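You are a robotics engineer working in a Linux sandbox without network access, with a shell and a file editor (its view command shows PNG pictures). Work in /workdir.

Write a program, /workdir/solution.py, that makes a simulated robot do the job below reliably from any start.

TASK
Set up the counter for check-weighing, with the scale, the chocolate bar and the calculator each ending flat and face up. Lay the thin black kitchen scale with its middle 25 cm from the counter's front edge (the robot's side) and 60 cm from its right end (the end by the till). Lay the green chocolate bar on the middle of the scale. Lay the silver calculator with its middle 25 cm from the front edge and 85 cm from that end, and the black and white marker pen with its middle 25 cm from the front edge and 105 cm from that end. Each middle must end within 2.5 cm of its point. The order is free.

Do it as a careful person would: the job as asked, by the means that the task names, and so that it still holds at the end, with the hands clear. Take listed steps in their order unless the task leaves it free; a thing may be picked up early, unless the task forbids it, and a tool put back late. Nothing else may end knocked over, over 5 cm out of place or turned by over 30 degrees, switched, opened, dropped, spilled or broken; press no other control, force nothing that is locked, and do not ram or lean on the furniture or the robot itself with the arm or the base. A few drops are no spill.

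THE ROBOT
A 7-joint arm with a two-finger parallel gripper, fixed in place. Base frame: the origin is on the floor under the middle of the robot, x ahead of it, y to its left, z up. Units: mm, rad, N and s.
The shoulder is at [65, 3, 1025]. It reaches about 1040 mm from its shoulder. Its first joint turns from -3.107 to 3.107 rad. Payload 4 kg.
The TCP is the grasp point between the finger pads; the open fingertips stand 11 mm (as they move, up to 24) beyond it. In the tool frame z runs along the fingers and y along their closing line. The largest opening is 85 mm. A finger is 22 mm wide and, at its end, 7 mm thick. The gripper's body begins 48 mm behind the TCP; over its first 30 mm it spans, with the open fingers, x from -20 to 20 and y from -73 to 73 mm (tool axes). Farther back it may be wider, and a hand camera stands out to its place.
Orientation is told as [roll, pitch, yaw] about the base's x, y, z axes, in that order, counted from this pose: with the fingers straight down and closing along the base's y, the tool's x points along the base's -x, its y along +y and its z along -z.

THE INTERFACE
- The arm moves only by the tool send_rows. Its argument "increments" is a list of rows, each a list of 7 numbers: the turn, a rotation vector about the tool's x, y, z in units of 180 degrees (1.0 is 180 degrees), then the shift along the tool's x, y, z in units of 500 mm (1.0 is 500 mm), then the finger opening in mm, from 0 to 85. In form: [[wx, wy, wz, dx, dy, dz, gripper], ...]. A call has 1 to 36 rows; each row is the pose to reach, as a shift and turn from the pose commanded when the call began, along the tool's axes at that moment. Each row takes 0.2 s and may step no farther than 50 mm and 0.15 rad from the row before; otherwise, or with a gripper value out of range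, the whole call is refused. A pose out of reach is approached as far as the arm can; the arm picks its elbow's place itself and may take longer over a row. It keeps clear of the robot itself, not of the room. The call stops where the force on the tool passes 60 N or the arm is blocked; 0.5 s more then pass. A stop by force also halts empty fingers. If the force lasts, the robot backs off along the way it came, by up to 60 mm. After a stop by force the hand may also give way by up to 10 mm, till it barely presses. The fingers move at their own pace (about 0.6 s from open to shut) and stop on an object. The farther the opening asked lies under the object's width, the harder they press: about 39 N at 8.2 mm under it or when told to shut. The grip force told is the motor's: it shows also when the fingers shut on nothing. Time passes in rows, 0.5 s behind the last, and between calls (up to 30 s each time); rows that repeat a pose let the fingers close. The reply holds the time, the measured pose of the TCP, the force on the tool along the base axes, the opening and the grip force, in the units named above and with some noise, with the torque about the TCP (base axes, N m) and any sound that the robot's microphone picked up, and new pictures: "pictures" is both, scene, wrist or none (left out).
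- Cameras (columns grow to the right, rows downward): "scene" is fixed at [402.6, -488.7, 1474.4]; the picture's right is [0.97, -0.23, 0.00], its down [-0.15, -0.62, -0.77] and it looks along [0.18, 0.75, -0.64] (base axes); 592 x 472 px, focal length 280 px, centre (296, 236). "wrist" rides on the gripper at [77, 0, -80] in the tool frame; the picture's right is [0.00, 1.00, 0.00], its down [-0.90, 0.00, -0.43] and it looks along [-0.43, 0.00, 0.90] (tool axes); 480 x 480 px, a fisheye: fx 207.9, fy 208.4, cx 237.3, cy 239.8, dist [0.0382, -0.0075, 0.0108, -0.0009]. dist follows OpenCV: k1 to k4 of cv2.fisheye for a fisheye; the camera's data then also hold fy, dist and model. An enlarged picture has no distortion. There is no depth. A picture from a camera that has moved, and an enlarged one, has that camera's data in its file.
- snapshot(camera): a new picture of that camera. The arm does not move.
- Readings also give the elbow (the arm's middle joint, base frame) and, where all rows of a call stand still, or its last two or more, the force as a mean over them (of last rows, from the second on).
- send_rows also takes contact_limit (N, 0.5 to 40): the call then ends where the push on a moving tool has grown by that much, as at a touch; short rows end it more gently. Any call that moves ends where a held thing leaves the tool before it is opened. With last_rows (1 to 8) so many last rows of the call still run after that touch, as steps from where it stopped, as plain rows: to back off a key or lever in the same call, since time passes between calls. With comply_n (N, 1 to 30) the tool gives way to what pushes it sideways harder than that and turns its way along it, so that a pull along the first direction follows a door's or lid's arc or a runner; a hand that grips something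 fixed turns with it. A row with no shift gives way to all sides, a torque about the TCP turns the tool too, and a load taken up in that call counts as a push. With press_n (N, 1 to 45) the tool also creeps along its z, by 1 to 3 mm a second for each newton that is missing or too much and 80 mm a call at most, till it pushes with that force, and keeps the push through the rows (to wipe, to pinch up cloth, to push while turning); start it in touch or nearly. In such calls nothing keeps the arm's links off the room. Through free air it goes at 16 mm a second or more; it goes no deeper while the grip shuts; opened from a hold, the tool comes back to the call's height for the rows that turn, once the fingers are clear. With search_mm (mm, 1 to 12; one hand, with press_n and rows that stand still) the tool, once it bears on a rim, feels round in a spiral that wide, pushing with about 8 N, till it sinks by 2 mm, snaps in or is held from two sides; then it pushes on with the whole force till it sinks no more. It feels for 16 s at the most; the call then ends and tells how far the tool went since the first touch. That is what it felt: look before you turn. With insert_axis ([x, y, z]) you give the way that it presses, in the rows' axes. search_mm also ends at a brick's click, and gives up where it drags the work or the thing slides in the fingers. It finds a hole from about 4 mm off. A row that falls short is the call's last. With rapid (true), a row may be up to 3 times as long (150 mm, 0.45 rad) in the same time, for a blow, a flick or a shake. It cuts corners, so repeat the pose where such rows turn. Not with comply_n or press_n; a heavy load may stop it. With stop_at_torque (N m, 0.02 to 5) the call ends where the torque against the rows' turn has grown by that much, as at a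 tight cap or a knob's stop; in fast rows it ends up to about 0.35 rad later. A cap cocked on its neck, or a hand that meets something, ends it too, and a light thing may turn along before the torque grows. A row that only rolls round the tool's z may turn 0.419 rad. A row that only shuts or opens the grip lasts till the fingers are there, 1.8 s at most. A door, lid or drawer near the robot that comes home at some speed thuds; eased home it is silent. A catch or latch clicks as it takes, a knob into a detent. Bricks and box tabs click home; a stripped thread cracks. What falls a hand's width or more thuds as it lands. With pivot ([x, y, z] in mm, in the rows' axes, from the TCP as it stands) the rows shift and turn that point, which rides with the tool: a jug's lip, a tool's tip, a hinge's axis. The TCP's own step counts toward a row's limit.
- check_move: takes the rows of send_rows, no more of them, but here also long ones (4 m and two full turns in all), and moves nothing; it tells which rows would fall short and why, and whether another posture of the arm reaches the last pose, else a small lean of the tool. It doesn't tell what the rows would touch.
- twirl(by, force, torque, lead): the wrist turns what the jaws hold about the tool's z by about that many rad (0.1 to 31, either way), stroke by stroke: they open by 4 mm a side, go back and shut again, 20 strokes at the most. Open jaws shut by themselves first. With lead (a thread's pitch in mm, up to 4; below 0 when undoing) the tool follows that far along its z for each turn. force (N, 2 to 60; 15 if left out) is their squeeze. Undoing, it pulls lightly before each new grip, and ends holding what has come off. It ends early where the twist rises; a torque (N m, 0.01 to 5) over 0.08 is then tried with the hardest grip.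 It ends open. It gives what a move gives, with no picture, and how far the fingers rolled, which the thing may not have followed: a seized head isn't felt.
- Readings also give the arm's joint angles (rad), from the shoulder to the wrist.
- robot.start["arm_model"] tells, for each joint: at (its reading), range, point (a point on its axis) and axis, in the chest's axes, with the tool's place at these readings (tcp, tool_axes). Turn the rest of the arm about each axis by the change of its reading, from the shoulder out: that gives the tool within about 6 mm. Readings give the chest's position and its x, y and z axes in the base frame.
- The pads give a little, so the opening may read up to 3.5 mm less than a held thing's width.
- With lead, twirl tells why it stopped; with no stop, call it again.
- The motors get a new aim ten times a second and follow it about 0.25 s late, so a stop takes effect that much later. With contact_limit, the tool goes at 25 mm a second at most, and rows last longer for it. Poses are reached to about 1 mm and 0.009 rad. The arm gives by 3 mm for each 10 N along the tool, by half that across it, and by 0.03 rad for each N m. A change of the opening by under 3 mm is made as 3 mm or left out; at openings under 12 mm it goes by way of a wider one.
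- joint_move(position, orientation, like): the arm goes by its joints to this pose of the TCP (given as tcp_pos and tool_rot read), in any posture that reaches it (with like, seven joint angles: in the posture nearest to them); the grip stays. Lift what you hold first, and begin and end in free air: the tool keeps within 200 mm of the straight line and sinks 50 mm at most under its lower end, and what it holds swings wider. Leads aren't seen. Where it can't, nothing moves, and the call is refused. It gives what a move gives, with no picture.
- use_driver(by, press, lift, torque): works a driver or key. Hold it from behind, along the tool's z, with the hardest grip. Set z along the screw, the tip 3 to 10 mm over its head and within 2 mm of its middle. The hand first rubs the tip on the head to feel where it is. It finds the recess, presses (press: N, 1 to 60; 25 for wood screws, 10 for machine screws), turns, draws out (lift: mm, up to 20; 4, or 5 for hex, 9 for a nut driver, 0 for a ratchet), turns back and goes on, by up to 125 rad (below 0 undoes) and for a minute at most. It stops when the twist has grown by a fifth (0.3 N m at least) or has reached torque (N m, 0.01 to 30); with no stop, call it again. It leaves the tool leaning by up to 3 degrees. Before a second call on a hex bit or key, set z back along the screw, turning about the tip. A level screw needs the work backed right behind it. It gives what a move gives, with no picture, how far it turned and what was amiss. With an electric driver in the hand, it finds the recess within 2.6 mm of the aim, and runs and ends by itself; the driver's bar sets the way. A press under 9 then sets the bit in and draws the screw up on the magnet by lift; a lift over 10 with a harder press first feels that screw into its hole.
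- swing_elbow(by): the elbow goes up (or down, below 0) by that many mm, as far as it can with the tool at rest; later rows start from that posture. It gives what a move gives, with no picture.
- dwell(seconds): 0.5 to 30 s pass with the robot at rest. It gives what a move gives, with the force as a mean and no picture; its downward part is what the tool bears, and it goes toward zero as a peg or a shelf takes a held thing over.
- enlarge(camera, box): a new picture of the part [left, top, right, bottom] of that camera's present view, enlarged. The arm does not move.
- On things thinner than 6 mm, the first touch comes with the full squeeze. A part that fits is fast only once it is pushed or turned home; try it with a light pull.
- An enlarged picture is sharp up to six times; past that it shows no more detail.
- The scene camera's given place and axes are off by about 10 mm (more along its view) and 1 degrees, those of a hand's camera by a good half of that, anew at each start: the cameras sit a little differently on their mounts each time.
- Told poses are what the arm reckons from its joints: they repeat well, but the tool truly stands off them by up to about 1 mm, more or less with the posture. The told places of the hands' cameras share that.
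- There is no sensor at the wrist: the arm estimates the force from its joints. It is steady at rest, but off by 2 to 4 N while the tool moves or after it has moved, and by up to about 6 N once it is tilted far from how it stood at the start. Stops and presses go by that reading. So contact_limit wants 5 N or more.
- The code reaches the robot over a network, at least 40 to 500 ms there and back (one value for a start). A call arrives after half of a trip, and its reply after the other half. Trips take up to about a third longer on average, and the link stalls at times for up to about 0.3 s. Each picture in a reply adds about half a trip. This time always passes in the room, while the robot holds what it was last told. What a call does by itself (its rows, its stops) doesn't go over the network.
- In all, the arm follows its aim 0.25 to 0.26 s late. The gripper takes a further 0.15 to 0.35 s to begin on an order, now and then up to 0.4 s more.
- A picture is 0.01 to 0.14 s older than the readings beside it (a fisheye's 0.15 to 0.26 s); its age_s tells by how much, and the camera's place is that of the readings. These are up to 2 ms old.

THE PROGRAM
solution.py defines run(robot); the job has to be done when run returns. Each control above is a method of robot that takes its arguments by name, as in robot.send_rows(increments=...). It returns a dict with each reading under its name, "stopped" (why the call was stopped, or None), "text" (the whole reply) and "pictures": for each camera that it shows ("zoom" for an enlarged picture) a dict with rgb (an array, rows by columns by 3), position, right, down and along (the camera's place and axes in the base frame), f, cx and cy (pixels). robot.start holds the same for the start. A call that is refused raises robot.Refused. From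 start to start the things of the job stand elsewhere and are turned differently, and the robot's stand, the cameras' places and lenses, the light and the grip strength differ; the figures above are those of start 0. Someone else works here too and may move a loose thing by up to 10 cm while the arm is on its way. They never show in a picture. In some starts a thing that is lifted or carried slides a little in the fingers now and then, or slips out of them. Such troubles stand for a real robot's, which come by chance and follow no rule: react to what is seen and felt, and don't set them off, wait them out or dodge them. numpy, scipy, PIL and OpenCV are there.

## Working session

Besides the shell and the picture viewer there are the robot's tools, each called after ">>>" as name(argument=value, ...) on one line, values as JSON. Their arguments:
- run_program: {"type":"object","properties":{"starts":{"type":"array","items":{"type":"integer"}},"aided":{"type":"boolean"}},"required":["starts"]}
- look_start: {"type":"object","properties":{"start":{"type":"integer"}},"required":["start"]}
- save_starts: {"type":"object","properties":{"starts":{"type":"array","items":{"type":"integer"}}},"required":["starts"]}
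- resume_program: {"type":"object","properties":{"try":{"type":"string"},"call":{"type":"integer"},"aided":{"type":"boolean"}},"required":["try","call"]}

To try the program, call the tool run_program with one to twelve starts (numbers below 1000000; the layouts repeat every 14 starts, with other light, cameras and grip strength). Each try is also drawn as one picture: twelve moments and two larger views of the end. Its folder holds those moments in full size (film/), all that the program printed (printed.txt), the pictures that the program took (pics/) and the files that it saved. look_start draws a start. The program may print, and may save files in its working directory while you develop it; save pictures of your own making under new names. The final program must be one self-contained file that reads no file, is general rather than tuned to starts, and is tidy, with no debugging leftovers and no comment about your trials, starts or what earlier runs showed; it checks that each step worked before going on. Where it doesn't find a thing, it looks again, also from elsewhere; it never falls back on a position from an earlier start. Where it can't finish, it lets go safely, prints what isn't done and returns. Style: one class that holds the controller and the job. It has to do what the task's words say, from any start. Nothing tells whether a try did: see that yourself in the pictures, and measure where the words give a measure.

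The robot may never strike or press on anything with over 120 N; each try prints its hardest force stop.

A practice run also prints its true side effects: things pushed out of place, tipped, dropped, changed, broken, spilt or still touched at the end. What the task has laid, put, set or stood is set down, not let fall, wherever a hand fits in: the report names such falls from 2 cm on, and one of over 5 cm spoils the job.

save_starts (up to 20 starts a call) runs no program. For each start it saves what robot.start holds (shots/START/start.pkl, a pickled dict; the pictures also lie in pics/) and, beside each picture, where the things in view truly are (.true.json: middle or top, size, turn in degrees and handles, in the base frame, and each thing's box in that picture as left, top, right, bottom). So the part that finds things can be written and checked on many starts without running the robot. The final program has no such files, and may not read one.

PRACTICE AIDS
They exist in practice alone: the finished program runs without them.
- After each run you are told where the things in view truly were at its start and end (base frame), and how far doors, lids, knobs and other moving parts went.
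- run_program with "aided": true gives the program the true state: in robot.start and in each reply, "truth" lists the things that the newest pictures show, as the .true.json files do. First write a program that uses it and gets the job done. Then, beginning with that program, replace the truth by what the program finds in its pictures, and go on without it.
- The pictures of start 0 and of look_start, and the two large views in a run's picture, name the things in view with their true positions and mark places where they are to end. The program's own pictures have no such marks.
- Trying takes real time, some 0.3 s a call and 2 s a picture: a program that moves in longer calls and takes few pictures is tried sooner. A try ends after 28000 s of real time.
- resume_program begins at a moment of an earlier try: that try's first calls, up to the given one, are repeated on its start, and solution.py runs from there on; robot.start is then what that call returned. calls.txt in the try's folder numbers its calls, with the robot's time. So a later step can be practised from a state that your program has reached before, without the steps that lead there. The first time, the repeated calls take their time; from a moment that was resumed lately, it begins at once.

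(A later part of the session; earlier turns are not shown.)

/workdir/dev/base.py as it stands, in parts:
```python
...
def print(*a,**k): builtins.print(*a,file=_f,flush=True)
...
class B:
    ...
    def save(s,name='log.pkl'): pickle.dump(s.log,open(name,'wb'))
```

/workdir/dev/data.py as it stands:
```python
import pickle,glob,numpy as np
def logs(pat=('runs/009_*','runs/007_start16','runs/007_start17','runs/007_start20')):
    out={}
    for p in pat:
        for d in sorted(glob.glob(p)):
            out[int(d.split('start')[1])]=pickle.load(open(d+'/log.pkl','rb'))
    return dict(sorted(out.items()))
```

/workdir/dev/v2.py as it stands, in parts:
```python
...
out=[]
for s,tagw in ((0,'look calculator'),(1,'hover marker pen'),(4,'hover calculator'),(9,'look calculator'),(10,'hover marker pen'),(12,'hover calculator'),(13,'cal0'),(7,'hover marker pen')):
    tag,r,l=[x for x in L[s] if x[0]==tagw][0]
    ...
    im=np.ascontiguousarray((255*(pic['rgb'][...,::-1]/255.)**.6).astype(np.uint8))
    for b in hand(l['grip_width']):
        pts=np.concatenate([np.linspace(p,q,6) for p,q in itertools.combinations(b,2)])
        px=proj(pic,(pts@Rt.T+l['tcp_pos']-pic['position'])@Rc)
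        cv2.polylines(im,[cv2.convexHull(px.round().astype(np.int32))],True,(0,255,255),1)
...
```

View /tmp/m.png

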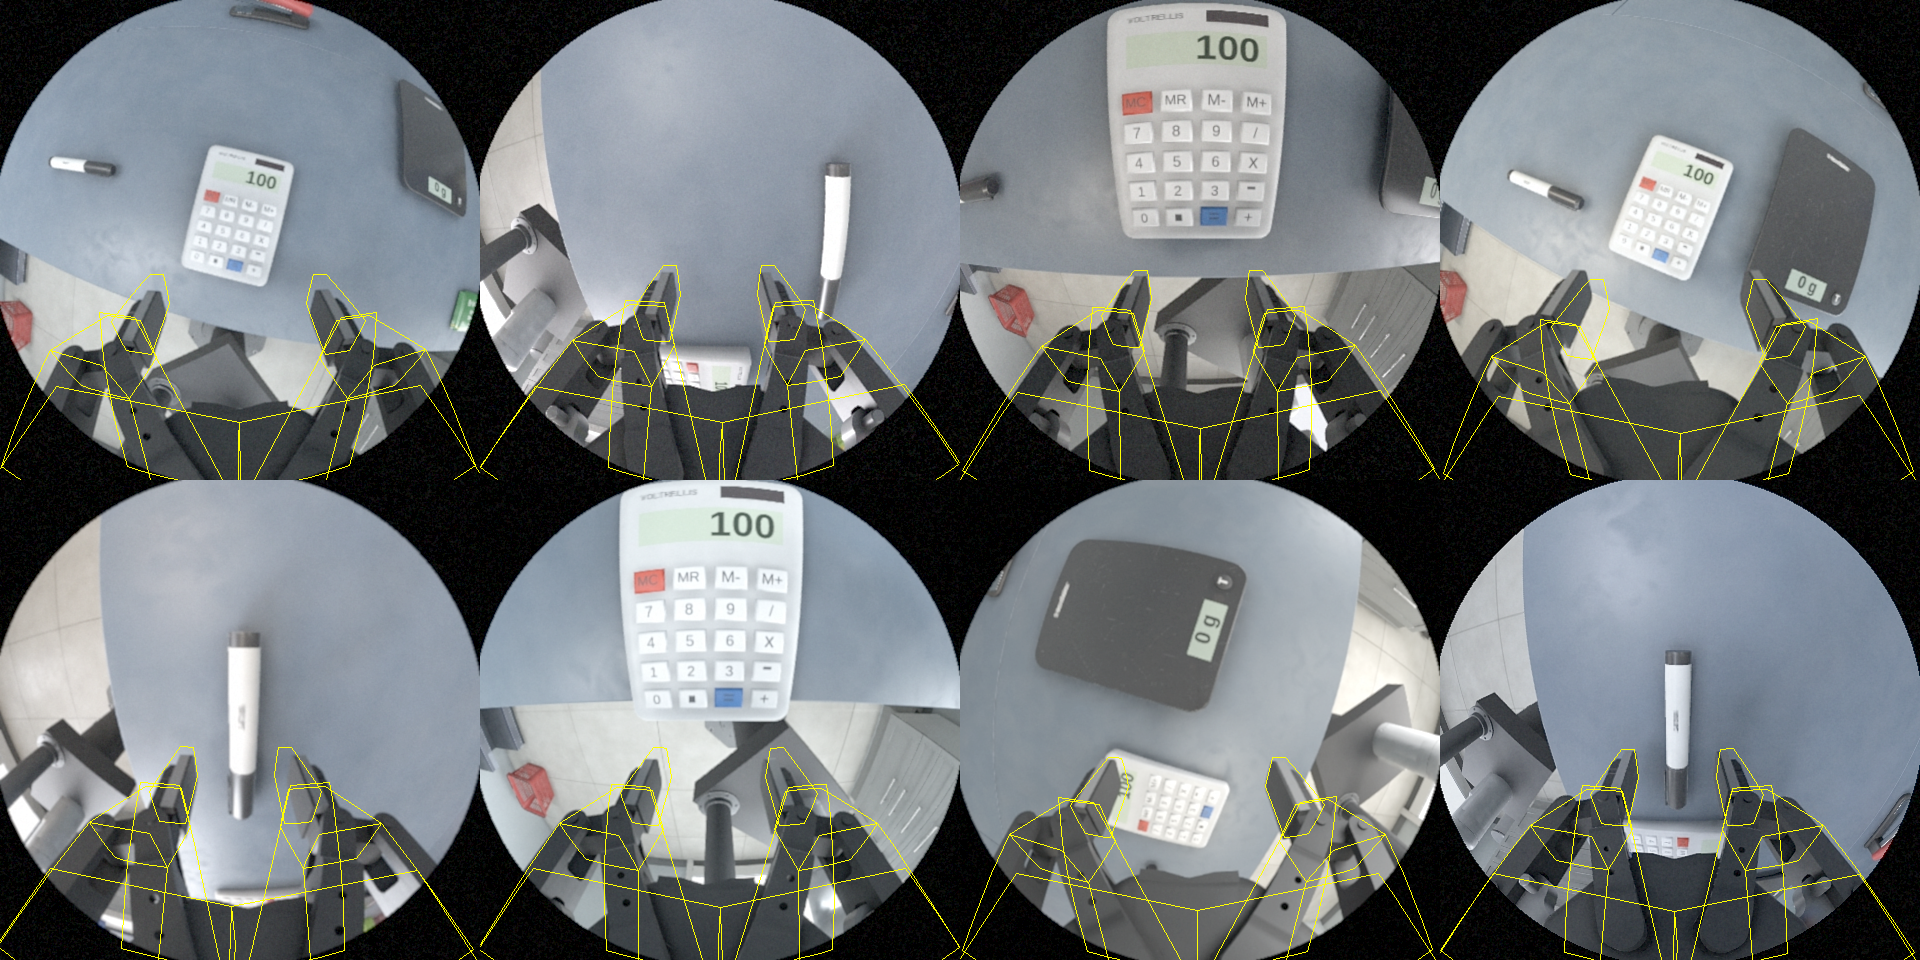

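```bash
cd /workdir; cat > dev/head.py <<'E'
"""Sets up the counter for check-weighing.

The scale and the calculator are too wide for the gripper and are slid with the fingertips;
the bar and the pen are picked up and set down. Everything is measured with the hand camera.

Geometry is in the counter's frame (mm): the origin is the top's front right corner, x runs to
the right along the front edge, y away from the robot and z up. A thing's pose is (x, y, yaw).
The hand's attitude is a heading (the way its camera side faces) and a lean (of the fingers,
from straight down toward the heading).
"""
import heapq
import itertools
from types import SimpleNamespace as Record

import cv2
import numpy as np
from scipy import ndimage
from scipy.optimize import least_squares
from scipy.spatial.transform import Rotation

# A thing's patches are (colour, middle x, middle y, half x, half y, weight) in its own axes; the
# first "outlined" ones give its edges. "slope" is the rise of its top along y.
THINGS = {
    "scale": Record(
        half=np.array([85.0, 110.0]), height=21, top=18, slope=0, rounding=3, corner=22,
        patches=[("dark", 0, 0, 85, 110, 1.0)], outlined=1, goal=(-600, 250)),
    "calculator": Record(
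        half=np.array([50.0, 72.5]), height=20, top=16, slope=0.04, rounding=3, corner=12,
        patches=[("light", 0, 0, 50, 72.5, 0.8), ("red", -32, 13, 9, 7, 0.2)], outlined=1,
        goal=(-850, 250)),
    "pen": Record(
        half=np.array([67.5, 9.0]), height=18, top=18, slope=0, rounding=9, corner=4,
        patches=[("light", -20.5, 0, 38.5, 8.5, 0.6), ("dark", 43, 0, 24.5, 9, 0.4)], outlined=2,
        goal=(-1050, 250)),
    "bar": Record(
        half=np.array([82.5, 38.0]), height=13, top=13, slope=0, rounding=4, corner=18,
        patches=[("green", 0, 0, 82.5, 38, 1.0)], outlined=1, goal=None),
}
SIDES = np.array([[1.0, 0.0], [0.0, 1.0], [-1.0, 0.0], [0.0, -1.0]])
USUAL_COUNTER_HEIGHT = 900.0
WORK_AREA = np.array([[-1460.0, -80.0], [0.0, 620.0]])
OPEN = 85.0


def wrap(angle):
    return (angle + np.pi) % (2 * np.pi) - np.pi


def turn(angle):
    c, s = np.cos(angle), np.sin(angle)
    return np.array([[c, -s], [s, c]])


def yaw_matrix(angle):
    return Rotation.from_euler("z", angle).as_matrix()


def at_height(xy, z):
    xy = np.asarray(xy, float)
    return np.concatenate([xy, np.broadcast_to(z, xy.shape[:-1])[..., None]], axis=-1)


def grid(low, high, step):
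    return np.stack(np.meshgrid(*[np.arange(a, b, step) for a, b in zip(low, high)]), axis=-1)


def ramp(value, zero, one):
    return np.clip((value - zero) / (one - zero), 0, 1)


def fingertip(opening):
    """How far the fingertips stand beyond the TCP."""
    return 24.5 - 13.2 * ((max(opening, 12) - 12) / 73) ** 2


def hand_solids(opening):
    """The gripper as convex solids, each a set of corners in tool axes."""
    tip, gap = fingertip(opening), opening / 2
    solids = [  # sections of (z, half x, inner y, outer y)
        [(tip, 11, gap, gap + 8), (tip - 38, 11, gap, gap + 15)],
        [(tip - 38, 15, gap, gap + 18), (-48, 20, max(gap - 15, 0), min(gap + 42, 73)),
         (-85, 20, 0, 70)],
        [(-56, 20, 0, 40), (-100, 38, 0, 45)],
    ]
    return [np.array([[sx * x, sy * y, z] for z, x, *ys in sections for y in ys for sx in (-1, 1)])
            for sections in solids for sy in (-1, 1)]


def wire_points(corners, count):
    return np.concatenate([np.linspace(a, b, count) for a, b in itertools.combinations(corners, 2)])


def best_split(position, value):
    """Where along position the value steps up best, and the share of its variance that explains."""
    order = np.argsort(position)
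    below = np.cumsum(value[order] - value.mean())[:-1]
    count = np.arange(1, len(value))
    score = -below / np.sqrt(count * count[::-1]) / (value.std() + 1e-6)
    return score.max(), position[order][score.argmax()]


E
cat > dev/vision.py <<'E'
    # ------------------------------------------------------------------ pictures

    def add_view(self, picture):
        """Keeps a picture of the hand camera together with the hand's state."""
        rgb = cv2.GaussianBlur(picture["rgb"].astype(np.float32), (0, 0), 0.8)
        red, green, blue = np.log(rgb + 4).transpose(2, 0, 1)
        view = Record(
            lens=picture, rgb=rgb, opening=self.reading["grip_width"], hand=self.hand_in_base(),
            tones=np.dstack([(red + green + blue) / 3, blue - red, green - (red + blue) / 2]),
            told_axes=np.column_stack([picture[k] for k in ("right", "down", "along")]))
        self.place_camera(view)
        self.views.append(view)
        return view

    @staticmethod
    def camera_pose(view, mount, frame):
        to_counter = yaw_matrix(-frame[3])
        axes = view.told_axes @ Rotation.from_rotvec(mount[3:]).as_matrix()
        place = view.lens["position"] + view.told_axes @ mount[:3]
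        return to_counter @ axes, to_counter @ (place - frame[:3])

    def place_camera(self, view):
        """Works out where the picture was taken from and which of its pixels show the room."""
        view.axes, view.place = self.camera_pose(view, self.mount, self.frame)
        axes, tcp = self.to_counter(*view.hand)
        hidden = np.zeros(view.rgb.shape[:2], np.uint8)
        for solid in hand_solids(view.opening):
            outline = self.project(view, wire_points(solid, 5) @ axes.T + tcp)
            cv2.fillConvexPoly(hidden, cv2.convexHull(outline.round().astype(np.int32)), 1)
        pixels = grid((0, 0), hidden.shape[::-1], 1)
        radius = np.hypot(*(pixels - [view.lens["cx"], view.lens["cy"]]).transpose(2, 0, 1))
        clear = cv2.distanceTransform(1 - hidden, cv2.DIST_L2, 3) > self.hand_margin
        view.valid = clear & (radius < min(hidden.shape) / 2 - 10)

    @staticmethod
    def project(view, points):
        lens = view.lens
        q = (points - view.place) @ view.axes
        radius = np.hypot(q[..., 0], q[..., 1]) + 1e-9
        angle = np.minimum(np.arctan2(radius, q[..., 2]), 1.5)
        spread = angle * np.polyval([*lens["dist"][::-1], 1], angle ** 2) / radius
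        return q[..., :2] * spread[..., None] * [lens["f"], lens["fy"]] + [lens["cx"], lens["cy"]]

    @staticmethod
    def rays(view, pixels):
        """The pixels' directions in the camera's axes."""
        lens = view.lens
        xy = (pixels - [lens["cx"], lens["cy"]]) / [lens["f"], lens["fy"]]
        spread = np.linalg.norm(xy, axis=-1) + 1e-9
        table = np.linspace(0, 1.5, 400)
        angle = np.interp(spread, table * np.polyval([*lens["dist"][::-1], 1], table ** 2), table)
        return at_height(xy * (np.sin(angle) / spread)[..., None], np.cos(angle))

    @staticmethod
    def read(view, image, pixels):
        """The image's values at a table of pixels; NaN where the room isn't seen."""
        pixels = pixels.astype(np.float32)
        values = cv2.remap(image.astype(np.float32), pixels, None, cv2.INTER_LINEAR)
        values[cv2.remap(view.valid.astype(np.uint8), pixels, None, cv2.INTER_NEAREST) == 0] = np.nan
        return values

    def sample(self, view, image, points):
        return self.read(view, image, self.project(view, points))

    def sort_colours(self, view):
        """Rates each pixel's colour against the bare counter's, which is fitted as a smooth field."""
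        rays = self.rays(view, grid((0, 0), view.valid.shape[::-1], 1))
        down = rays @ view.axes.T
        hit = view.place[:2] + down[..., :2] * view.place[2] / np.maximum(-down[..., 2:], 1e-3)
        on_top = (hit[..., 0] < -10) & (hit[..., 0] > WORK_AREA[0, 0]) & (hit[..., 1] > 10)
        on_top &= hit[..., 1] < WORK_AREA[1, 1] + 80
        terms = np.dstack([rays[..., 0] ** i * rays[..., 1] ** j
                           for i in range(3) for j in range(3 - i)])
        chosen = on_top & view.valid
        if chosen.sum() < 2000:
            chosen = view.valid
        a, b = terms[chosen][::17], view.tones[chosen][::17]
        misfit = b - np.median(b[b[:, 1] >= np.median(b[:, 1])], axis=0)
        for _ in range(8):
            weight = 1 / (1 + ((misfit / [0.15, 0.04, 0.04]) ** 2).sum(axis=1, keepdims=True))
            field = np.linalg.lstsq(a * weight, b * weight, rcond=None)[0]
            misfit = b - a @ field
        bright, blue, green = (view.tones - terms @ field).transpose(2, 0, 1)
        plain = ramp(np.abs(green), 0.25, 0.12) * ramp(blue, -0.7, -0.45)
        colours = {
            "dark": ramp(bright, -0.2, -0.6) * plain,
            "light": ramp(bright, 0.1, 0.45) * plain,
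            "green": ramp(green, 0.1, 0.3),
            "red": ramp(blue, -0.5, -0.9) * ramp(green, 0.0, -0.15),
            "counter": ramp(blue, -0.13, -0.05) * ramp(np.abs(green), 0.14, 0.07)
            * ramp(bright, -0.6, -0.4),
        }
        view.colours = {name: image.astype(np.float32) for name, image in colours.items()}

    def refresh_views(self):
        for view in self.views:
            self.place_camera(view)
            self.sort_colours(view)

    # ------------------------------------------------------------------ finding the counter

    def shift_frame(self, offset, angle=0.0):
        self.frame = np.append(self.frame[:3] + yaw_matrix(self.frame[3]) @ offset,
                               self.frame[3] + angle)
        for view in self.views:
            self.place_camera(view)

    def blueness(self, views, points):
        """The points that the views show, and how blue they look there."""
        values = np.concatenate([self.sample(v, v.tones[..., 1], at_height(points, 0)).ravel()
                                 for v in views])
        seen = np.isfinite(values)
        return (np.tile(points.reshape(-1, 2), (len(views), 1))[seen],
                np.clip(values[seen], *np.percentile(values[seen], [15, 85])))

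    def find_front_edge(self, views):
        """Lays the frame's x axis on the line beyond which the blue-grey top begins."""
        foot = self.shoulder()[:2]
        points, blue = self.blueness(views, foot + grid((-700, -700), (700, 700), 12))
        near = np.linalg.norm(points - foot, axis=1) < 700
        points, blue = points[near] - foot, blue[near]
        score, distance, angle = max((*best_split(points @ turn(a)[:, 1], blue), a)
                                     for a in np.radians(np.arange(-180, 180)))
        self.shift_frame(at_height(foot + distance * turn(angle)[:, 1], 0), angle)
        return score

    def find_level(self, views):
        """Shifts the frame to the height at which the views agree best."""
        points = grid((self.shoulder()[0] - 600, 0), (self.shoulder()[0] + 600, 450), 5)
        details = [v.tones[..., 0] - cv2.GaussianBlur(v.tones[..., 0], (0, 0), 12) for v in views]

        def agreement(z):
            maps = [self.sample(v, d, at_height(points, z)) for v, d in zip(views, details)]
            pairs = np.concatenate([np.dstack(pair) for pair in itertools.combinations(maps, 2)])
            return np.corrcoef(pairs[np.isfinite(pairs).all(axis=2)].T)[0, 1]

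        level = max(np.arange(-100.0, 130.0, 5.0), key=agreement)
        self.shift_frame([0, 0, level - THINGS["calculator"].top])

    def find_right_end(self, views):
        foot = self.shoulder()[0]
        points, blue = self.blueness(views, grid((foot + 300, 40), (foot + 1100, 300), 6))
        score, end = best_split(-points[:, 0], blue)
        self.shift_frame([-end, 0, 0])
        return score

    # ------------------------------------------------------------------ finding the things

    def search(self, name, view, base=0.0):
        """The pose at which the thing's patches match the picture best, with its score."""
        thing, step = THINGS[name], 4.0
        points = grid(*WORK_AREA, step)
        pixels = self.project(view, at_height(points, base + thing.top - thing.rounding))
        maps = {}
        for colour, *_ in thing.patches:
            maps[colour] = self.read(view, view.colours[colour], pixels)
            if colour != "green":
                maps[colour][points[..., 1] < 5] = np.nan
        reach = step * np.ceil(np.linalg.norm(thing.half + 12) / step)
        offsets = grid((-reach, -reach), (reach + 1, reach + 1), step)
        best = (-np.inf, None)
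        for yaw in np.radians(np.arange(0, 360 if len(thing.patches) > 1 else 180, 7.5)):
            score = 0
            for colour, x, y, half_x, half_y, weight in thing.patches:
                outside = (np.abs(offsets @ turn(yaw) - [x, y]) - [half_x, half_y]).max(axis=2)
                inner, ring = outside < 0, (outside > 2) & (outside < 14)
                kernel = (inner / inner.sum() - ring / ring.sum()).astype(np.float32)
                score += weight * cv2.filter2D(np.nan_to_num(maps[colour] - 0.4), -1, kernel,
                                               borderType=cv2.BORDER_CONSTANT)
            peak = np.unravel_index(score.argmax(), score.shape)
            if score[peak] > best[0]:
                best = (score[peak], np.append(points[peak], yaw))
        return best

    @staticmethod
    def outline(name):
        """Points along a thing's edges (or the counter's) in its own axes, by colour."""
        if name == "counter":
            front, end = np.arange(-1400.0, -10, 15), np.arange(10.0, 400, 8)
            points = np.concatenate([np.outer(front, SIDES[0]), np.outer(end, SIDES[1])])
            return [("counter", points, np.repeat(SIDES[[3, 0]], [len(front), len(end)], axis=0))]
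        thing, parts = THINGS[name], []
        for colour, x, y, *half, _ in thing.patches[:thing.outlined]:
            points, normals = [], []
            for normal, along in zip(SIDES, np.roll(SIDES, 1, axis=0)):
                length = np.abs(along) @ half - thing.corner
                for s in np.linspace(-length, length, max(int(length / 3), 5)):
                    points.append(np.array([x, y]) + normal * half + along * s)
                    normals.append(normal)
            parts.append((colour, np.array(points), np.array(normals)))
        return parts

    def trace(self, name, pose, view, span, base=0.0):
        """Looks for the thing's edges within span (mm) of where the pose puts them."""
        rotation, found, visible = turn(pose[2]), [], 0
        eye = (view.place[:2] - pose[:2]) @ rotation
        for colour, points, normals in self.outline(name):
            z = np.zeros(len(points))
            if name != "counter":
                thing = THINGS[name]
                tangent = ((eye - points) * normals).sum(axis=1) / (view.place[2] - base)
                upper = thing.top + thing.slope * points[:, 1] - thing.rounding
                z = base + np.where(tangent > 0, thing.rounding, upper)
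                points = points + normals * thing.rounding * (np.hypot(1, tangent) - 1)[:, None]
            middle, ahead = [self.project(view, at_height((points + normals * s) @ rotation.T
                                                          + pose[:2], z)) for s in (0, 1)]
            zoom = np.linalg.norm(ahead - middle, axis=1) + 1e-6
            way = (ahead - middle) / zoom[:, None]
            steps = np.arange(-30, 30.1, 0.5)
            pixels = middle[:, None] + way[:, None] * steps[:, None]
            member = self.read(view, view.colours[colour], pixels)
            change = np.linalg.norm(np.gradient(self.read(view, view.rgb, pixels), axis=1), axis=2)
            drop = np.roll(member, 5, axis=1) - np.roll(member, -5, axis=1)
            allowed = np.abs(steps) <= np.clip(span * zoom, 2, 27)[:, None]
            seen = np.isfinite(np.where(allowed, drop, 0)).all(axis=1) & (zoom > 0.25)
            change = np.nan_to_num(change)
            index = np.where(allowed, np.nan_to_num(drop) * change, -1).argmax(axis=1)
            row = np.arange(len(index))
            good = seen & (drop[row, index] > 0.3)
            window = index[:, None] + np.arange(-3, 4)
            weight = change[row[:, None], window] ** 4 + 1e-9
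            offset = (steps[window] * weight).sum(axis=1) / weight.sum(axis=1)
            rays = self.rays(view, middle + way * offset[:, None])
            found.append(np.column_stack([rays, normals, (points * normals).sum(axis=1), z,
                                          0.6 + 0.5 / zoom])[good])
            visible += seen.sum()
        return Record(name=name, view=view, rows=np.concatenate(found), visible=visible)

    @staticmethod
    def misfits(edges, pose, axes, place):
        """How far the traced edge points lie off the outline, in units of their uncertainty."""
        rays, normals, offset, z, spread = np.split(edges.rows, [3, 5, 6, 7], axis=1)
        rays = rays @ axes.T
        hits = place[:2] + rays[:, :2] * (z - place[2]) / rays[:, 2:]
        local = (hits - pose[:2]) @ turn(pose[2])
        return ((local * normals).sum(axis=1) - offset[:, 0]) / spread[:, 0]

    def fit(self, name, pose, view, base=0.0):
        """Snaps a pose to the edges; gives it with the share of the visible outline that fits."""
        start = pose
        for span in (12, 6, 4):
            edges = self.trace(name, pose, view, span, base)
            if len(edges.rows) < 8:
                return pose, 0.0
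            pose = least_squares(
                lambda p: np.append(self.misfits(edges, p, view.axes, view.place),
                                    (p - start) / [20, 20, 0.3]),
                pose, loss="cauchy", x_scale=[1, 1, 0.01]).x
        fitting = np.abs(self.misfits(edges, pose, view.axes, view.place)) < 2
        return pose, fitting.sum() / max(edges.visible, 16)

    def adjust(self, span, level=None):
        """Fits the camera's mount, the counter's frame and the things to all views at once."""
        names = list(self.poses)
        poses = {"counter": np.zeros(3), **self.poses}
        traces = [self.trace(name, pose, view, span) for name, pose in poses.items()
                  for view in self.views]
        traces = [t for t in traces if len(t.rows) > max(8, 0.5 * t.visible)]

        def residuals(x):
            mount, frame = x[:6], x[6:10]
            poses.update(zip(names, x[10:].reshape(-1, 3)))
            cameras = {id(v): self.camera_pose(v, mount, frame) for v in self.views}
            data = np.concatenate([self.misfits(t, poses[t.name], *cameras[id(t.view)])
                                   for t in traces])
            priors = [mount / np.repeat([2.0, 0.004], 3), (x - start)[6:] / scale[6:] / 100,
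                      [0 if level is None else (frame[2] - level) * 10]]
            return np.concatenate([np.sign(data) * np.sqrt(np.log1p(data ** 2)), *priors])

        start = np.concatenate([self.mount, self.frame, *self.poses.values()])
        scale = np.array([1, 1, 1, 0.003, 0.003, 0.003, 1, 1, 1, 0.003] + [1, 1, 0.01] * len(names))
        x = least_squares(residuals, start, x_scale=scale, max_nfev=25, ftol=1e-4).x
        self.mount, self.frame = x[:6], x[6:10]
        self.poses = dict(zip(names, x[10:].reshape(-1, 3)))
        for view in self.views:
            self.place_camera(view)
        return traces

E
cat > dev/off.py <<'E'
import sys,time; sys.path.insert(0,'dev')
from data import *
src=open('dev/head.py').read()+'''class V:
    def __init__(s,start):
        s.reading=start; s.views=[]; s.mount=np.zeros(6); s.frame=np.array([0,0,USUAL_COUNTER_HEIGHT,0.]); s.hand_margin=22; s.poses={}
    def hand_in_base(s): return Rotation.from_euler('xyz',s.reading['tool_rot']).as_matrix()@np.diag([-1.,1,-1]),np.array(s.reading['tcp_pos'])
    def to_counter(s,A,p): Y=yaw_matrix(-s.frame[3]); return Y@A,Y@(p-s.frame[:3])
    def shoulder(s): return s.to_counter(np.eye(3),np.array([60.,0,1025]))[1]
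'''+open('dev/vision.py').read()
exec(compile(src,'vsrc','exec'))
N={'scale':'kitchen scale','bar':'chocolate bar','pen':'marker pen','calculator':'calculator'}
def trueframe(log):
    C=[t for _,r,_ in log for t in r['truth'] if t['name']=='packing counter'][0]; a=np.radians(C['yaw'])
    return np.r_[np.array(C['top'])+yaw_matrix(a)@[755,-400,0],a]
def ferr(s,F): return np.r_[yaw_matrix(-F[3])@(s.frame[:3]-F[:3]),np.degrees(wrap(s.frame[3]-F[3]))].round(1)
def tpose(s,r,n):
    t=[t for t in r['truth'] if t['name']==N[n]]
    if t: return np.r_[s.to_counter(np.eye(3),np.array(t[0]['centre']))[1][:2],np.radians(t[0]['yaw'])-s.frame[3]]
def perr(p,t):
    if t is None: return None
    return np.r_[(p[:2]-t[:2])@turn(t[2]),np.degrees(wrap(2*(p[2]-t[2]))/2)].round(1)
def add(s,e): s.reading=e[2]; return s.add_view(e[1]['pictures']['wrist'])
def calib(log,verbose=True,level=920):
    P=print if verbose else (lambda *a:None)
    F=trueframe(log); s=V(log[0][1]); t0=time.time()
    v=add(s,log[0]); sc=s.find_front_edge([v]); P(' start',round(sc,2),ferr(s,F)[1:]); s.views=[]
    vs=[add(s,e) for e in log[1:4]]
    s.find_level(vs); sc=s.find_front_edge(vs); s2=s.find_right_end(vs); P(' survey',round(sc,2),round(s2,2),ferr(s,F),round(time.time()-t0,1))
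    s.refresh_views()
    for n in THINGS:
        c=[(*s.search(n,v),i) for i,v in enumerate(vs)]; sc,p,i=max(c,key=lambda x:x[0]); p2,sup=s.fit(n,p,vs[i]); s.poses[n]=p2
        P('  ',n,np.round([x[0] for x in c],2),round(sup,2),perr(p2,tpose(s,log[1+i][1],n)))
    for sp in (25,10): s.adjust(sp)
    P(' adj',ferr(s,F),s.mount.round(3),round(time.time()-t0,1))
    for e in log[4:7]: add(s,e)
    s.refresh_views()
    for sp in (12,6,4): tr=s.adjust(sp,level)
    s.hand_margin=7; s.refresh_views()
    P(' cal',ferr(s,F),s.mount.round(3),round(time.time()-t0,1))
    return s,tr
if __name__=='__main__':
    np.set_printoptions(suppress=True,linewidth=200)
    for k,log in logs().items():
        if len(sys.argv)>1 and str(k) not in sys.argv[1:]: continue
        print(k); s,tr=calib(log)
        for e in log[7:]:
            n=[n for n in N if N[n] in e[0]][0]; v=add(s,e); s.sort_colours(v); t=tpose(s,e[1],n)
            if t is None: continue
            p,sup=s.fit(n,t+[3,-3,0.02],v); sc,p2=s.search(n,v)
            print('   ',e[0].ljust(20),round(sup,2),perr(p,t),'   search',round(float(sc),2),perr(p2,t))
E
python3 dev/off.py 0 4 8
```

```text
0
 start 0.89 [-25.1 -20.    1. ]
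 survey 0.74 0.8 [  6.7 -20.2  -1.    0. ] 0.5
   scale [0.81 0.6  0.51] 0.79 [-1.6 -2.8  0.6]
   calculator [0.51 0.52 0.18] 0.56 [673.  376.9 -10.7]
   pen [0.74 0.4  0.79] 0.91 [ 3.6 -5.7  0.4]
   bar [0.8  0.75 0.2 ] 0.93 [-3.3 -5.6 -1.4]
 adj [ 15.6 -13.2  -2.6   0. ] [ 2.636 -2.626 -0.394  0.01  -0.     0.008] 3.2
 cal [ 13.2 -11.1  -0.    0.1] [ 2.849 -6.697 -2.262  0.002 -0.003  0.007] 4.2
    look marker pen      0.87 [-0.3  2.7  0.1]    search 0.75 [0.9 4.9 0.1]
    hover marker pen     0.65 [ 5.4  2.5 -0.4]    search 0.63 [4.9 4.9 7.6]
    look calculator      0.53 [ 2.3 -0.5 -0. ]    search 0.79 [-0.2  4.5  0.1]
    hover calculator     0.62 [ 4.6  0.  -0.4]    search 0.73 [-0.2  4.5  0.1]
    look kitchen scale   0.52 [ 4.   4.5 -0.1]    search 0.79 [0.5 4.6 0.1]
    hover kitchen scale  0.88 [2.8 6.2 1.3]    search 0.18 [60.4 44.7 60.1]
    look chocolate bar   0.94 [ 1.2 -1.  -0.5]    search 0.84 [2.9 0.1 0.1]
    hover chocolate bar  1.0 [ 3.9 -4.2 -0.4]    search 0.76 [ 2.9 -3.9  0.1]
4
 start 0.81 [-50.7 -20.   -1. ]
 survey 0.83 0.88 [19.1 -3.6 -6.   2. ] 0.4
   scale [0.21 0.24 0.3 ] 0.84 [22.2 23.9 89.3]
   calculator [0.51 0.52 0.2 ] 0.58 [704.4 414.3 -24.8]
   pen [0.65 0.41 0.71] 0.83 [-3.4  0.4  0.6]
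   bar [0.21 0.86 0.2 ] 0.98 [-1.2  1.4 -0.8]
 adj [18.1 -3.1 -3.5  2. ] [ 1.331 -3.191 -0.667 -0.005 -0.    -0.006] 2.9
 cal [16.9 -5.2 -0.   2. ] [-1.057 -3.258 -3.108 -0.008  0.005 -0.004] 3.9
    look marker pen      0.83 [-1.7  2.2 -0.1]    search 0.74 [-0.3  1.5  2. ]
    hover marker pen     0.59 [ 0.   1.8 -0.2]    search 0.66 [3.7 1.7 2. ]
    look calculator      1.0 [-1.5  1.2  0.3]    search 0.86 [-2.1  3.7  2. ]
    hover calculator     0.9 [-0.9  0.6 -0.3]    search 0.77 [-2.1  3.7  2. ]
    look kitchen scale   0.99 [-1.3  1.4 -0.1]    search 0.81 [-0.8  3.9  2. ]
    hover kitchen scale  0.72 [-0.9  2.  -0.5]    search 0.6 [-0.1  0.4 -4.5]
    look chocolate bar   1.0 [-1.4  0.9  0. ]    search 0.83 [-2.5  2.8  2. ]
    hover chocolate bar  0.89 [-0.8  0.6  0.1]    search 0.78 [ 1.7 -1.1  2. ]
8
 start 0.89 [-38.4 -20.    0. ]
 survey 0.78 0.94 [24.4 11.1 -6.   1. ] 0.4
   scale [0.59 0.55 0.61] 0.24 [ 21.2  10.7 -72.5]
   calculator [0.54 0.53 0.18] 0.89 [0.2 3.  1. ]
   pen [0.72 0.42 0.65] 0.83 [-13.7  -0.1   1.5]
   bar [0.5  0.72 0.2 ] 1.0 [ 5.   2.6 -0.3]
 adj [ 6.9 -4.3  6.5  0.1] [-2.376  1.211 -0.004 -0.001  0.002  0.008] 2.9
 cal [ 9.4 -7.7  0.   0. ] [-1.915  1.779  3.508 -0.002  0.003  0.009] 3.9
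    look marker pen      0.76 [ 1.1  1.7 -0.3]    search 0.72 [0.8 2.3 7.5]
    hover marker pen     0.61 [ 2.6  2.1 -0.4]    search 0.63 [4.8 2.3 7.5]
    look calculator      1.0 [1.5 1.1 0.1]    search 0.84 [0.7 1.  0. ]
    hover calculator     1.0 [ 1.9  0.6 -0.3]    search 0.72 [0.7 1.  0. ]
    look kitchen scale   0.86 [ 1.1  2.4 -0.2]    search 0.66 [-1.   2.8  0. ]
    hover kitchen scale  1.0 [2.9 9.6 0.9]    search 0.17 [ 10.9  62.8 -90. ]
    look chocolate bar   0.83 [ 1.6  1.2 -0.3]    search 0.82 [1.5 2.3 0. ]
    hover chocolate bar  0.7 [0.4 0.9 0.5]    search 0.77 [1.5 2.3 0. ]
```

```bash
cd /workdir; cat > dev/v3.py <<'E'
import sys; sys.path.insert(0,'dev')
from off import *
np.set_printoptions(suppress=True,linewidth=200)
log=logs()[int(sys.argv[1])]
s,tr=calib(log)
out=[]
for v in s.views:
    im=cv2.resize(np.ascontiguousarray(v.lens['rgb'][...,::-1]),None,fx=1.3,fy=1.3); im[cv2.resize(v.valid.astype(np.uint8),im.shape[:2])==0]//=2
    for n,p in {'counter':np.zeros(3),**s.poses}.items():
        t=s.trace(n,p,v,6); m=s.misfits(t,p,v.axes,v.place)
        print(n,len(t.rows),t.visible,np.abs(m).mean().round(2) if len(m) else '',end=' | ')
        for q,e in zip(s.project(v,t.rows[:,:3]@v.axes.T+v.place),m): cv2.circle(im,tuple(((q+.5)*1.3-.5).round().astype(int)),1,(0,255,0) if abs(e)<2 else (0,0,255),-1)
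    print(); out.append(im)
cv2.imwrite('/tmp/m.png',np.vstack([np.hstack(out[i:i+3]) for i in range(0,len(out),3)]))
E
python3 dev/v3.py 0
```

```text
 start 0.89 [-25.1 -20.    1. ]
 survey 0.74 0.8 [  6.7 -20.2  -1.    0. ] 0.4
   scale [0.81 0.6  0.51] 0.79 [-1.6 -2.8  0.6]
   calculator [0.51 0.52 0.18] 0.56 [673.  376.9 -10.7]
   pen [0.74 0.4  0.79] 0.91 [ 3.6 -5.7  0.4]
   bar [0.8  0.75 0.2 ] 0.93 [-3.3 -5.6 -1.4]
 adj [ 15.6 -13.2  -2.6   0. ] [ 2.636 -2.626 -0.394  0.01  -0.     0.008] 3.1
 cal [ 13.2 -11.1  -0.    0.1] [ 2.849 -6.697 -2.262  0.002 -0.003  0.007] 4.1
counter 71 71 0.33 | scale 100 100 0.68 | calculator 6 15 1.01 | pen 40 49 1.12 | bar 54 54 0.84 | 
counter 92 92 0.25 | scale 100 100 2.17 | calculator 40 52 1.35 | pen 0 0  | bar 51 54 0.85 | 
counter 39 39 0.55 | scale 62 62 0.93 | calculator 0 0  | pen 54 54 0.58 | bar 0 0  | 
counter 22 22 1.04 | scale 50 50 0.92 | calculator 0 0  | pen 0 0  | bar 0 0  | 
counter 14 14 1.61 | scale 100 100 1.8 | calculator 0 0  | pen 40 54 1.28 | bar 9 9 2.33 | 
counter 25 25 0.74 | scale 8 9 2.62 | calculator 0 0  | pen 29 39 1.8 | bar 0 0  | 
```

View /tmp/m.png

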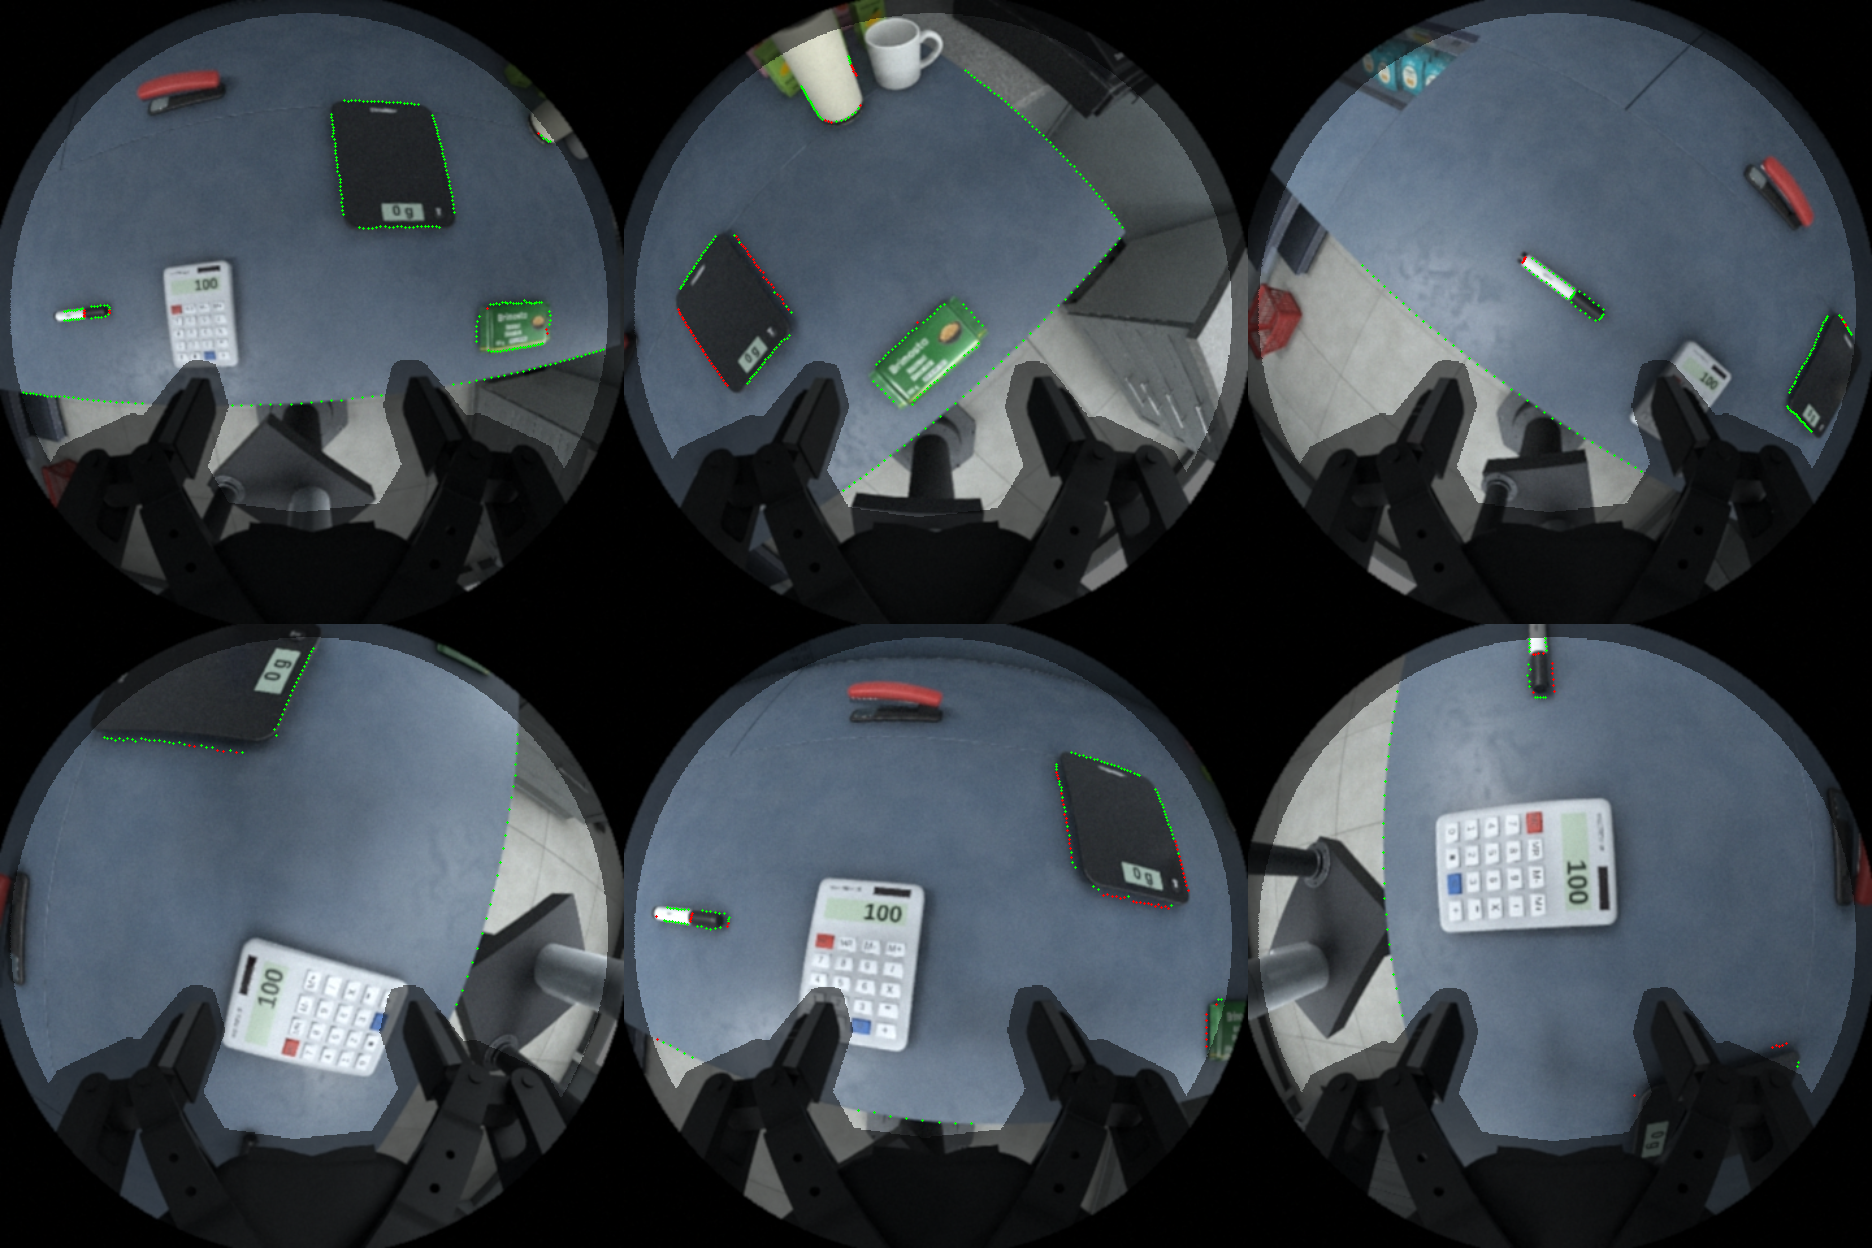

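```bash
cd /workdir; ls start0 start0/pics pics; cat start0/pics/000_scene.json; python3 -c "
from PIL import Image
im=Image.open('start0/pics/000_scene.png'); print(im.size); im.resize((im.width*2,im.height*2),Image.LANCZOS).save('/tmp/m.png')"; cat shots/0/pics/000_scene.true.json | head -c 1500
```

```text
pics:
a.png
b.png
m_scene0.png
m_scene1.png
m_scene2.png
m_wrist.png

start0:
pics

start0/pics:
000_scene.json
000_scene.png
000_wrist.json
000_wrist.png
{"position": [402.6, -488.7, 1474.4], "right": [0.9729, -0.2313, 0.0], "down": [-0.1475, -0.6204, -0.7703], "along": [0.1781, 0.7494, -0.6377], "f": 279.9, "cx": 296.0, "cy": 236.0, "age_s": 0.102}(592, 472)
{"time_s": 0.0, "things": [{"name": "kitchen scale", "centre": [665.0, 360.0, 929.0], "size": [170.0, 220.0, 18.0], "yaw": -45.0, "tilt": 0, "foot_top_z": [920.0, 938.0], "box": [279, 179, 344, 218]}, {"name": "packing counter", "top": [576.0, 541.0, 920.0], "size": [1510.0, 800.0], "yaw": -45.0}, {"name": "chocolate bar", "centre": [622.0, 31.0, 926.0], "size": [165.0, 76.0, 13.0], "yaw": -45.0, "tilt": 0, "foot_top_z": [920.0, 933.0], "box": [298, 245, 363, 281]}, {"name": "calculator", "centre": [309.0, 421.0, 930.0], "size": [100.0, 145.0, 20.0], "yaw": -45.0, "tilt": 0, "foot_top_z": [920.0, 940.0], "box": [189, 187, 236, 216]}, {"name": "marker pen", "centre": [152.0, 605.0, 929.0], "size": [135.0, 20.0, 18.0], "yaw": -45.0, "tilt": 0, "foot_top_z": [920.0, 938.0], "box": [160, 176, 186, 188]}]}
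```

View /tmp/m.png

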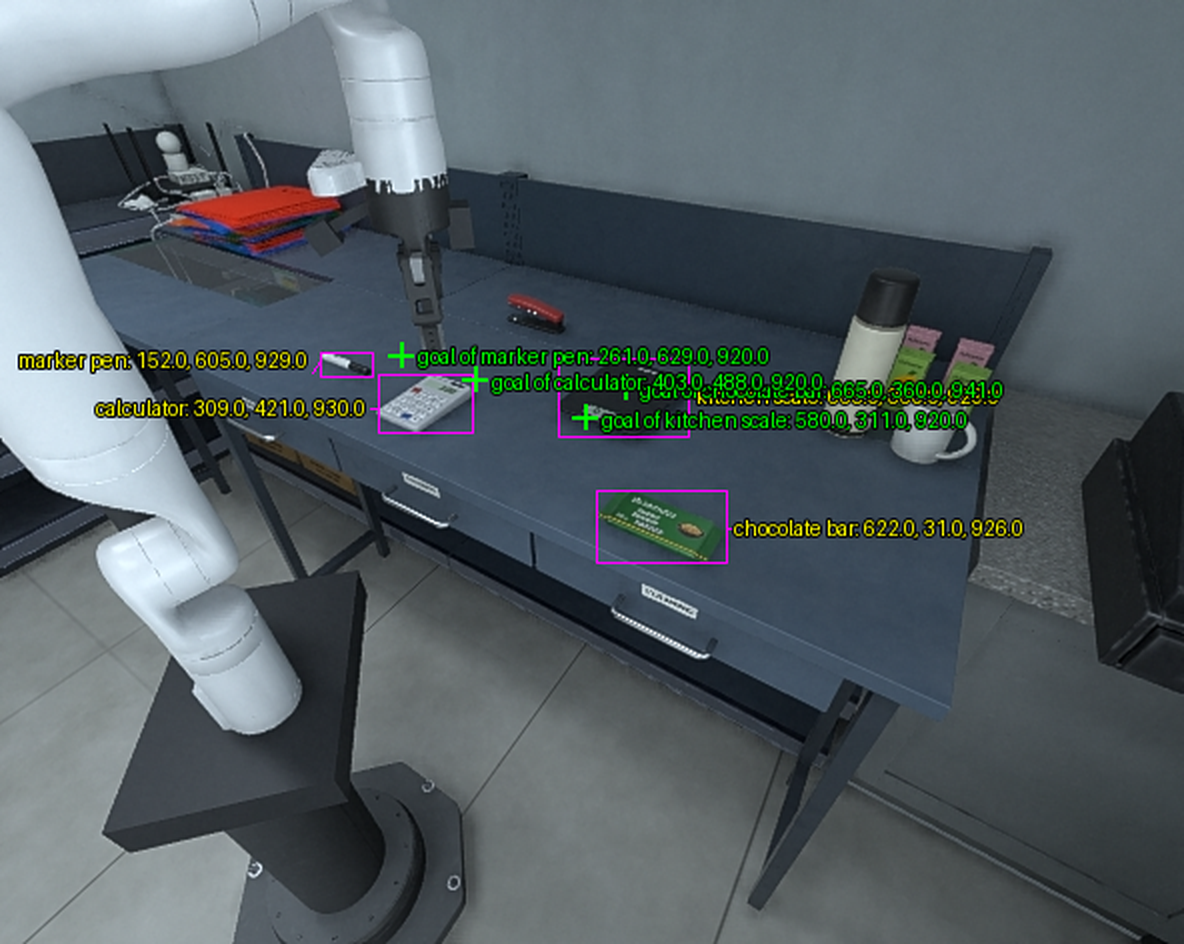

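```bash
cd /workdir; sed -i 's/\[755,-400,0\]/[765,-410,0]/' dev/off.py; cat > dev/v4.py <<'E'
import sys; sys.path.insert(0,'dev')
from off import *
np.set_printoptions(suppress=True,linewidth=200,precision=3)
M={}
for k,log in logs().items():
    s=V(log[0][1]); s.frame=trueframe(log); s.hand_margin=20
    vs=[add(s,e) for e in log[1:]]
    for v in vs: s.sort_colours(v)
    for span in (14,8,4,3):
        tr=[]
        for v,e in zip(vs,log[1:]):
            for n in ('counter','calculator','pen','bar'):
                p=np.zeros(3) if n=='counter' else tpose(s,e[1],n)
                if p is None: continue
                t=s.trace(n,p,v,span); t.pose=p
                if len(t.rows)>8: tr.append(t)
        def res(x):
            return np.concatenate([s.misfits(t,t.pose,*s.camera_pose(t.view,x,s.frame)) for t in tr])
        r=least_squares(res,s.mount,loss='cauchy',x_scale=[1,1,1,.003,.003,.003]); s.mount=r.x
        for v in vs: s.place_camera(v)
    print(k,s.mount,np.median(np.abs(r.fun)).round(2)); M[k]=s.mount
pickle.dump(M,open('dev/mounts.pkl','wb'))
E
python3 dev/v4.py
cat > dev/v5.py <<'E'
import sys; sys.path.insert(0,'dev')
from off import *
M=pickle.load(open('dev/mounts.pkl','rb')); L=logs()
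out=[]
n=sys.argv[1]; H=THINGS[n].half; z=float(sys.argv[2])
for k,tag in ((0,'survey1'),(0,'cal1'),(4,'cal0'),(9,'look '+N[n]),(10,'look '+N[n]),(12,'hover '+N[n]),(13,'hover '+N[n]),(16,'look '+N[n])):
    log=L[k]; s=V(log[0][1]); s.frame=trueframe(log); s.mount=M[k]; s.hand_margin=5
    if n=='bar' and tag[:3]=='cal': tag='survey2'
    e=[e for e in log if e[0]==tag][0]; v=add(s,e); p=tpose(s,e[1],n)
    g=grid((-120,-130),(120,130),.5)[::-1]
    im=np.nan_to_num(s.sample(v,v.lens['rgb'],at_height(g@turn(p[2]).T+p[:2],z)))[...,::-1]
    im=np.ascontiguousarray((255*(im/255)**.6).astype(np.uint8))
    for sx in(-1,1):
        for sy in(-1,1):
            c=(int(240+2*sx*H[0]),int(259-2*sy*H[1])); cv2.line(im,c,(c[0]-sx*40,c[1]),(0,255,255)); cv2.line(im,c,(c[0],c[1]+sy*40),(0,255,255))
    cv2.putText(im,f'{k} {tag} eye {((v.place[:2]-p[:2])@turn(p[2])).round()} {v.place[2]:.0f}',(5,15),0,.5,(255,255,255))
    out.append(im)
cv2.imwrite('/tmp/m.png',np.vstack([np.hstack(out[i:i+4]) for i in range(0,len(out),4)]))
E
python3 dev/v5.py scale 18
```

```text
0 [-1.24  -4.846  4.558  0.006  0.008  0.006] 0.47
1 [ 1.587 -1.984 -1.168  0.001 -0.006 -0.   ] 0.73
4 [-1.059 -1.437 -2.882 -0.006  0.008 -0.006] 0.67
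5 [ 4.89   7.696 -0.023 -0.001  0.011 -0.008] 0.55
7 [-0.855 -0.909 -8.987  0.004  0.003 -0.009] 0.65
8 [-4.308  2.907  2.613 -0.003  0.009  0.009] 0.69
9 [ 5.108  9.503  5.324  0.008  0.014 -0.   ] 0.66
10 [-2.725  2.009 15.948 -0.    -0.002 -0.004] 0.63
11 [-1.251  1.111 -2.004  0.003  0.006 -0.002] 0.42
12 [ 3.396 -3.152  4.144  0.001  0.008  0.002] 0.58
13 [ 1.509 -1.882  3.799 -0.02   0.001 -0.009] 0.68
16 [-5.466  4.348 -3.716  0.003  0.003  0.005] 0.52
17 [-1.327 -4.615 -6.471 -0.012  0.006 -0.005] 0.49
20 [ 0.284  4.747 -2.63  -0.011 -0.014  0.001] 0.59
```

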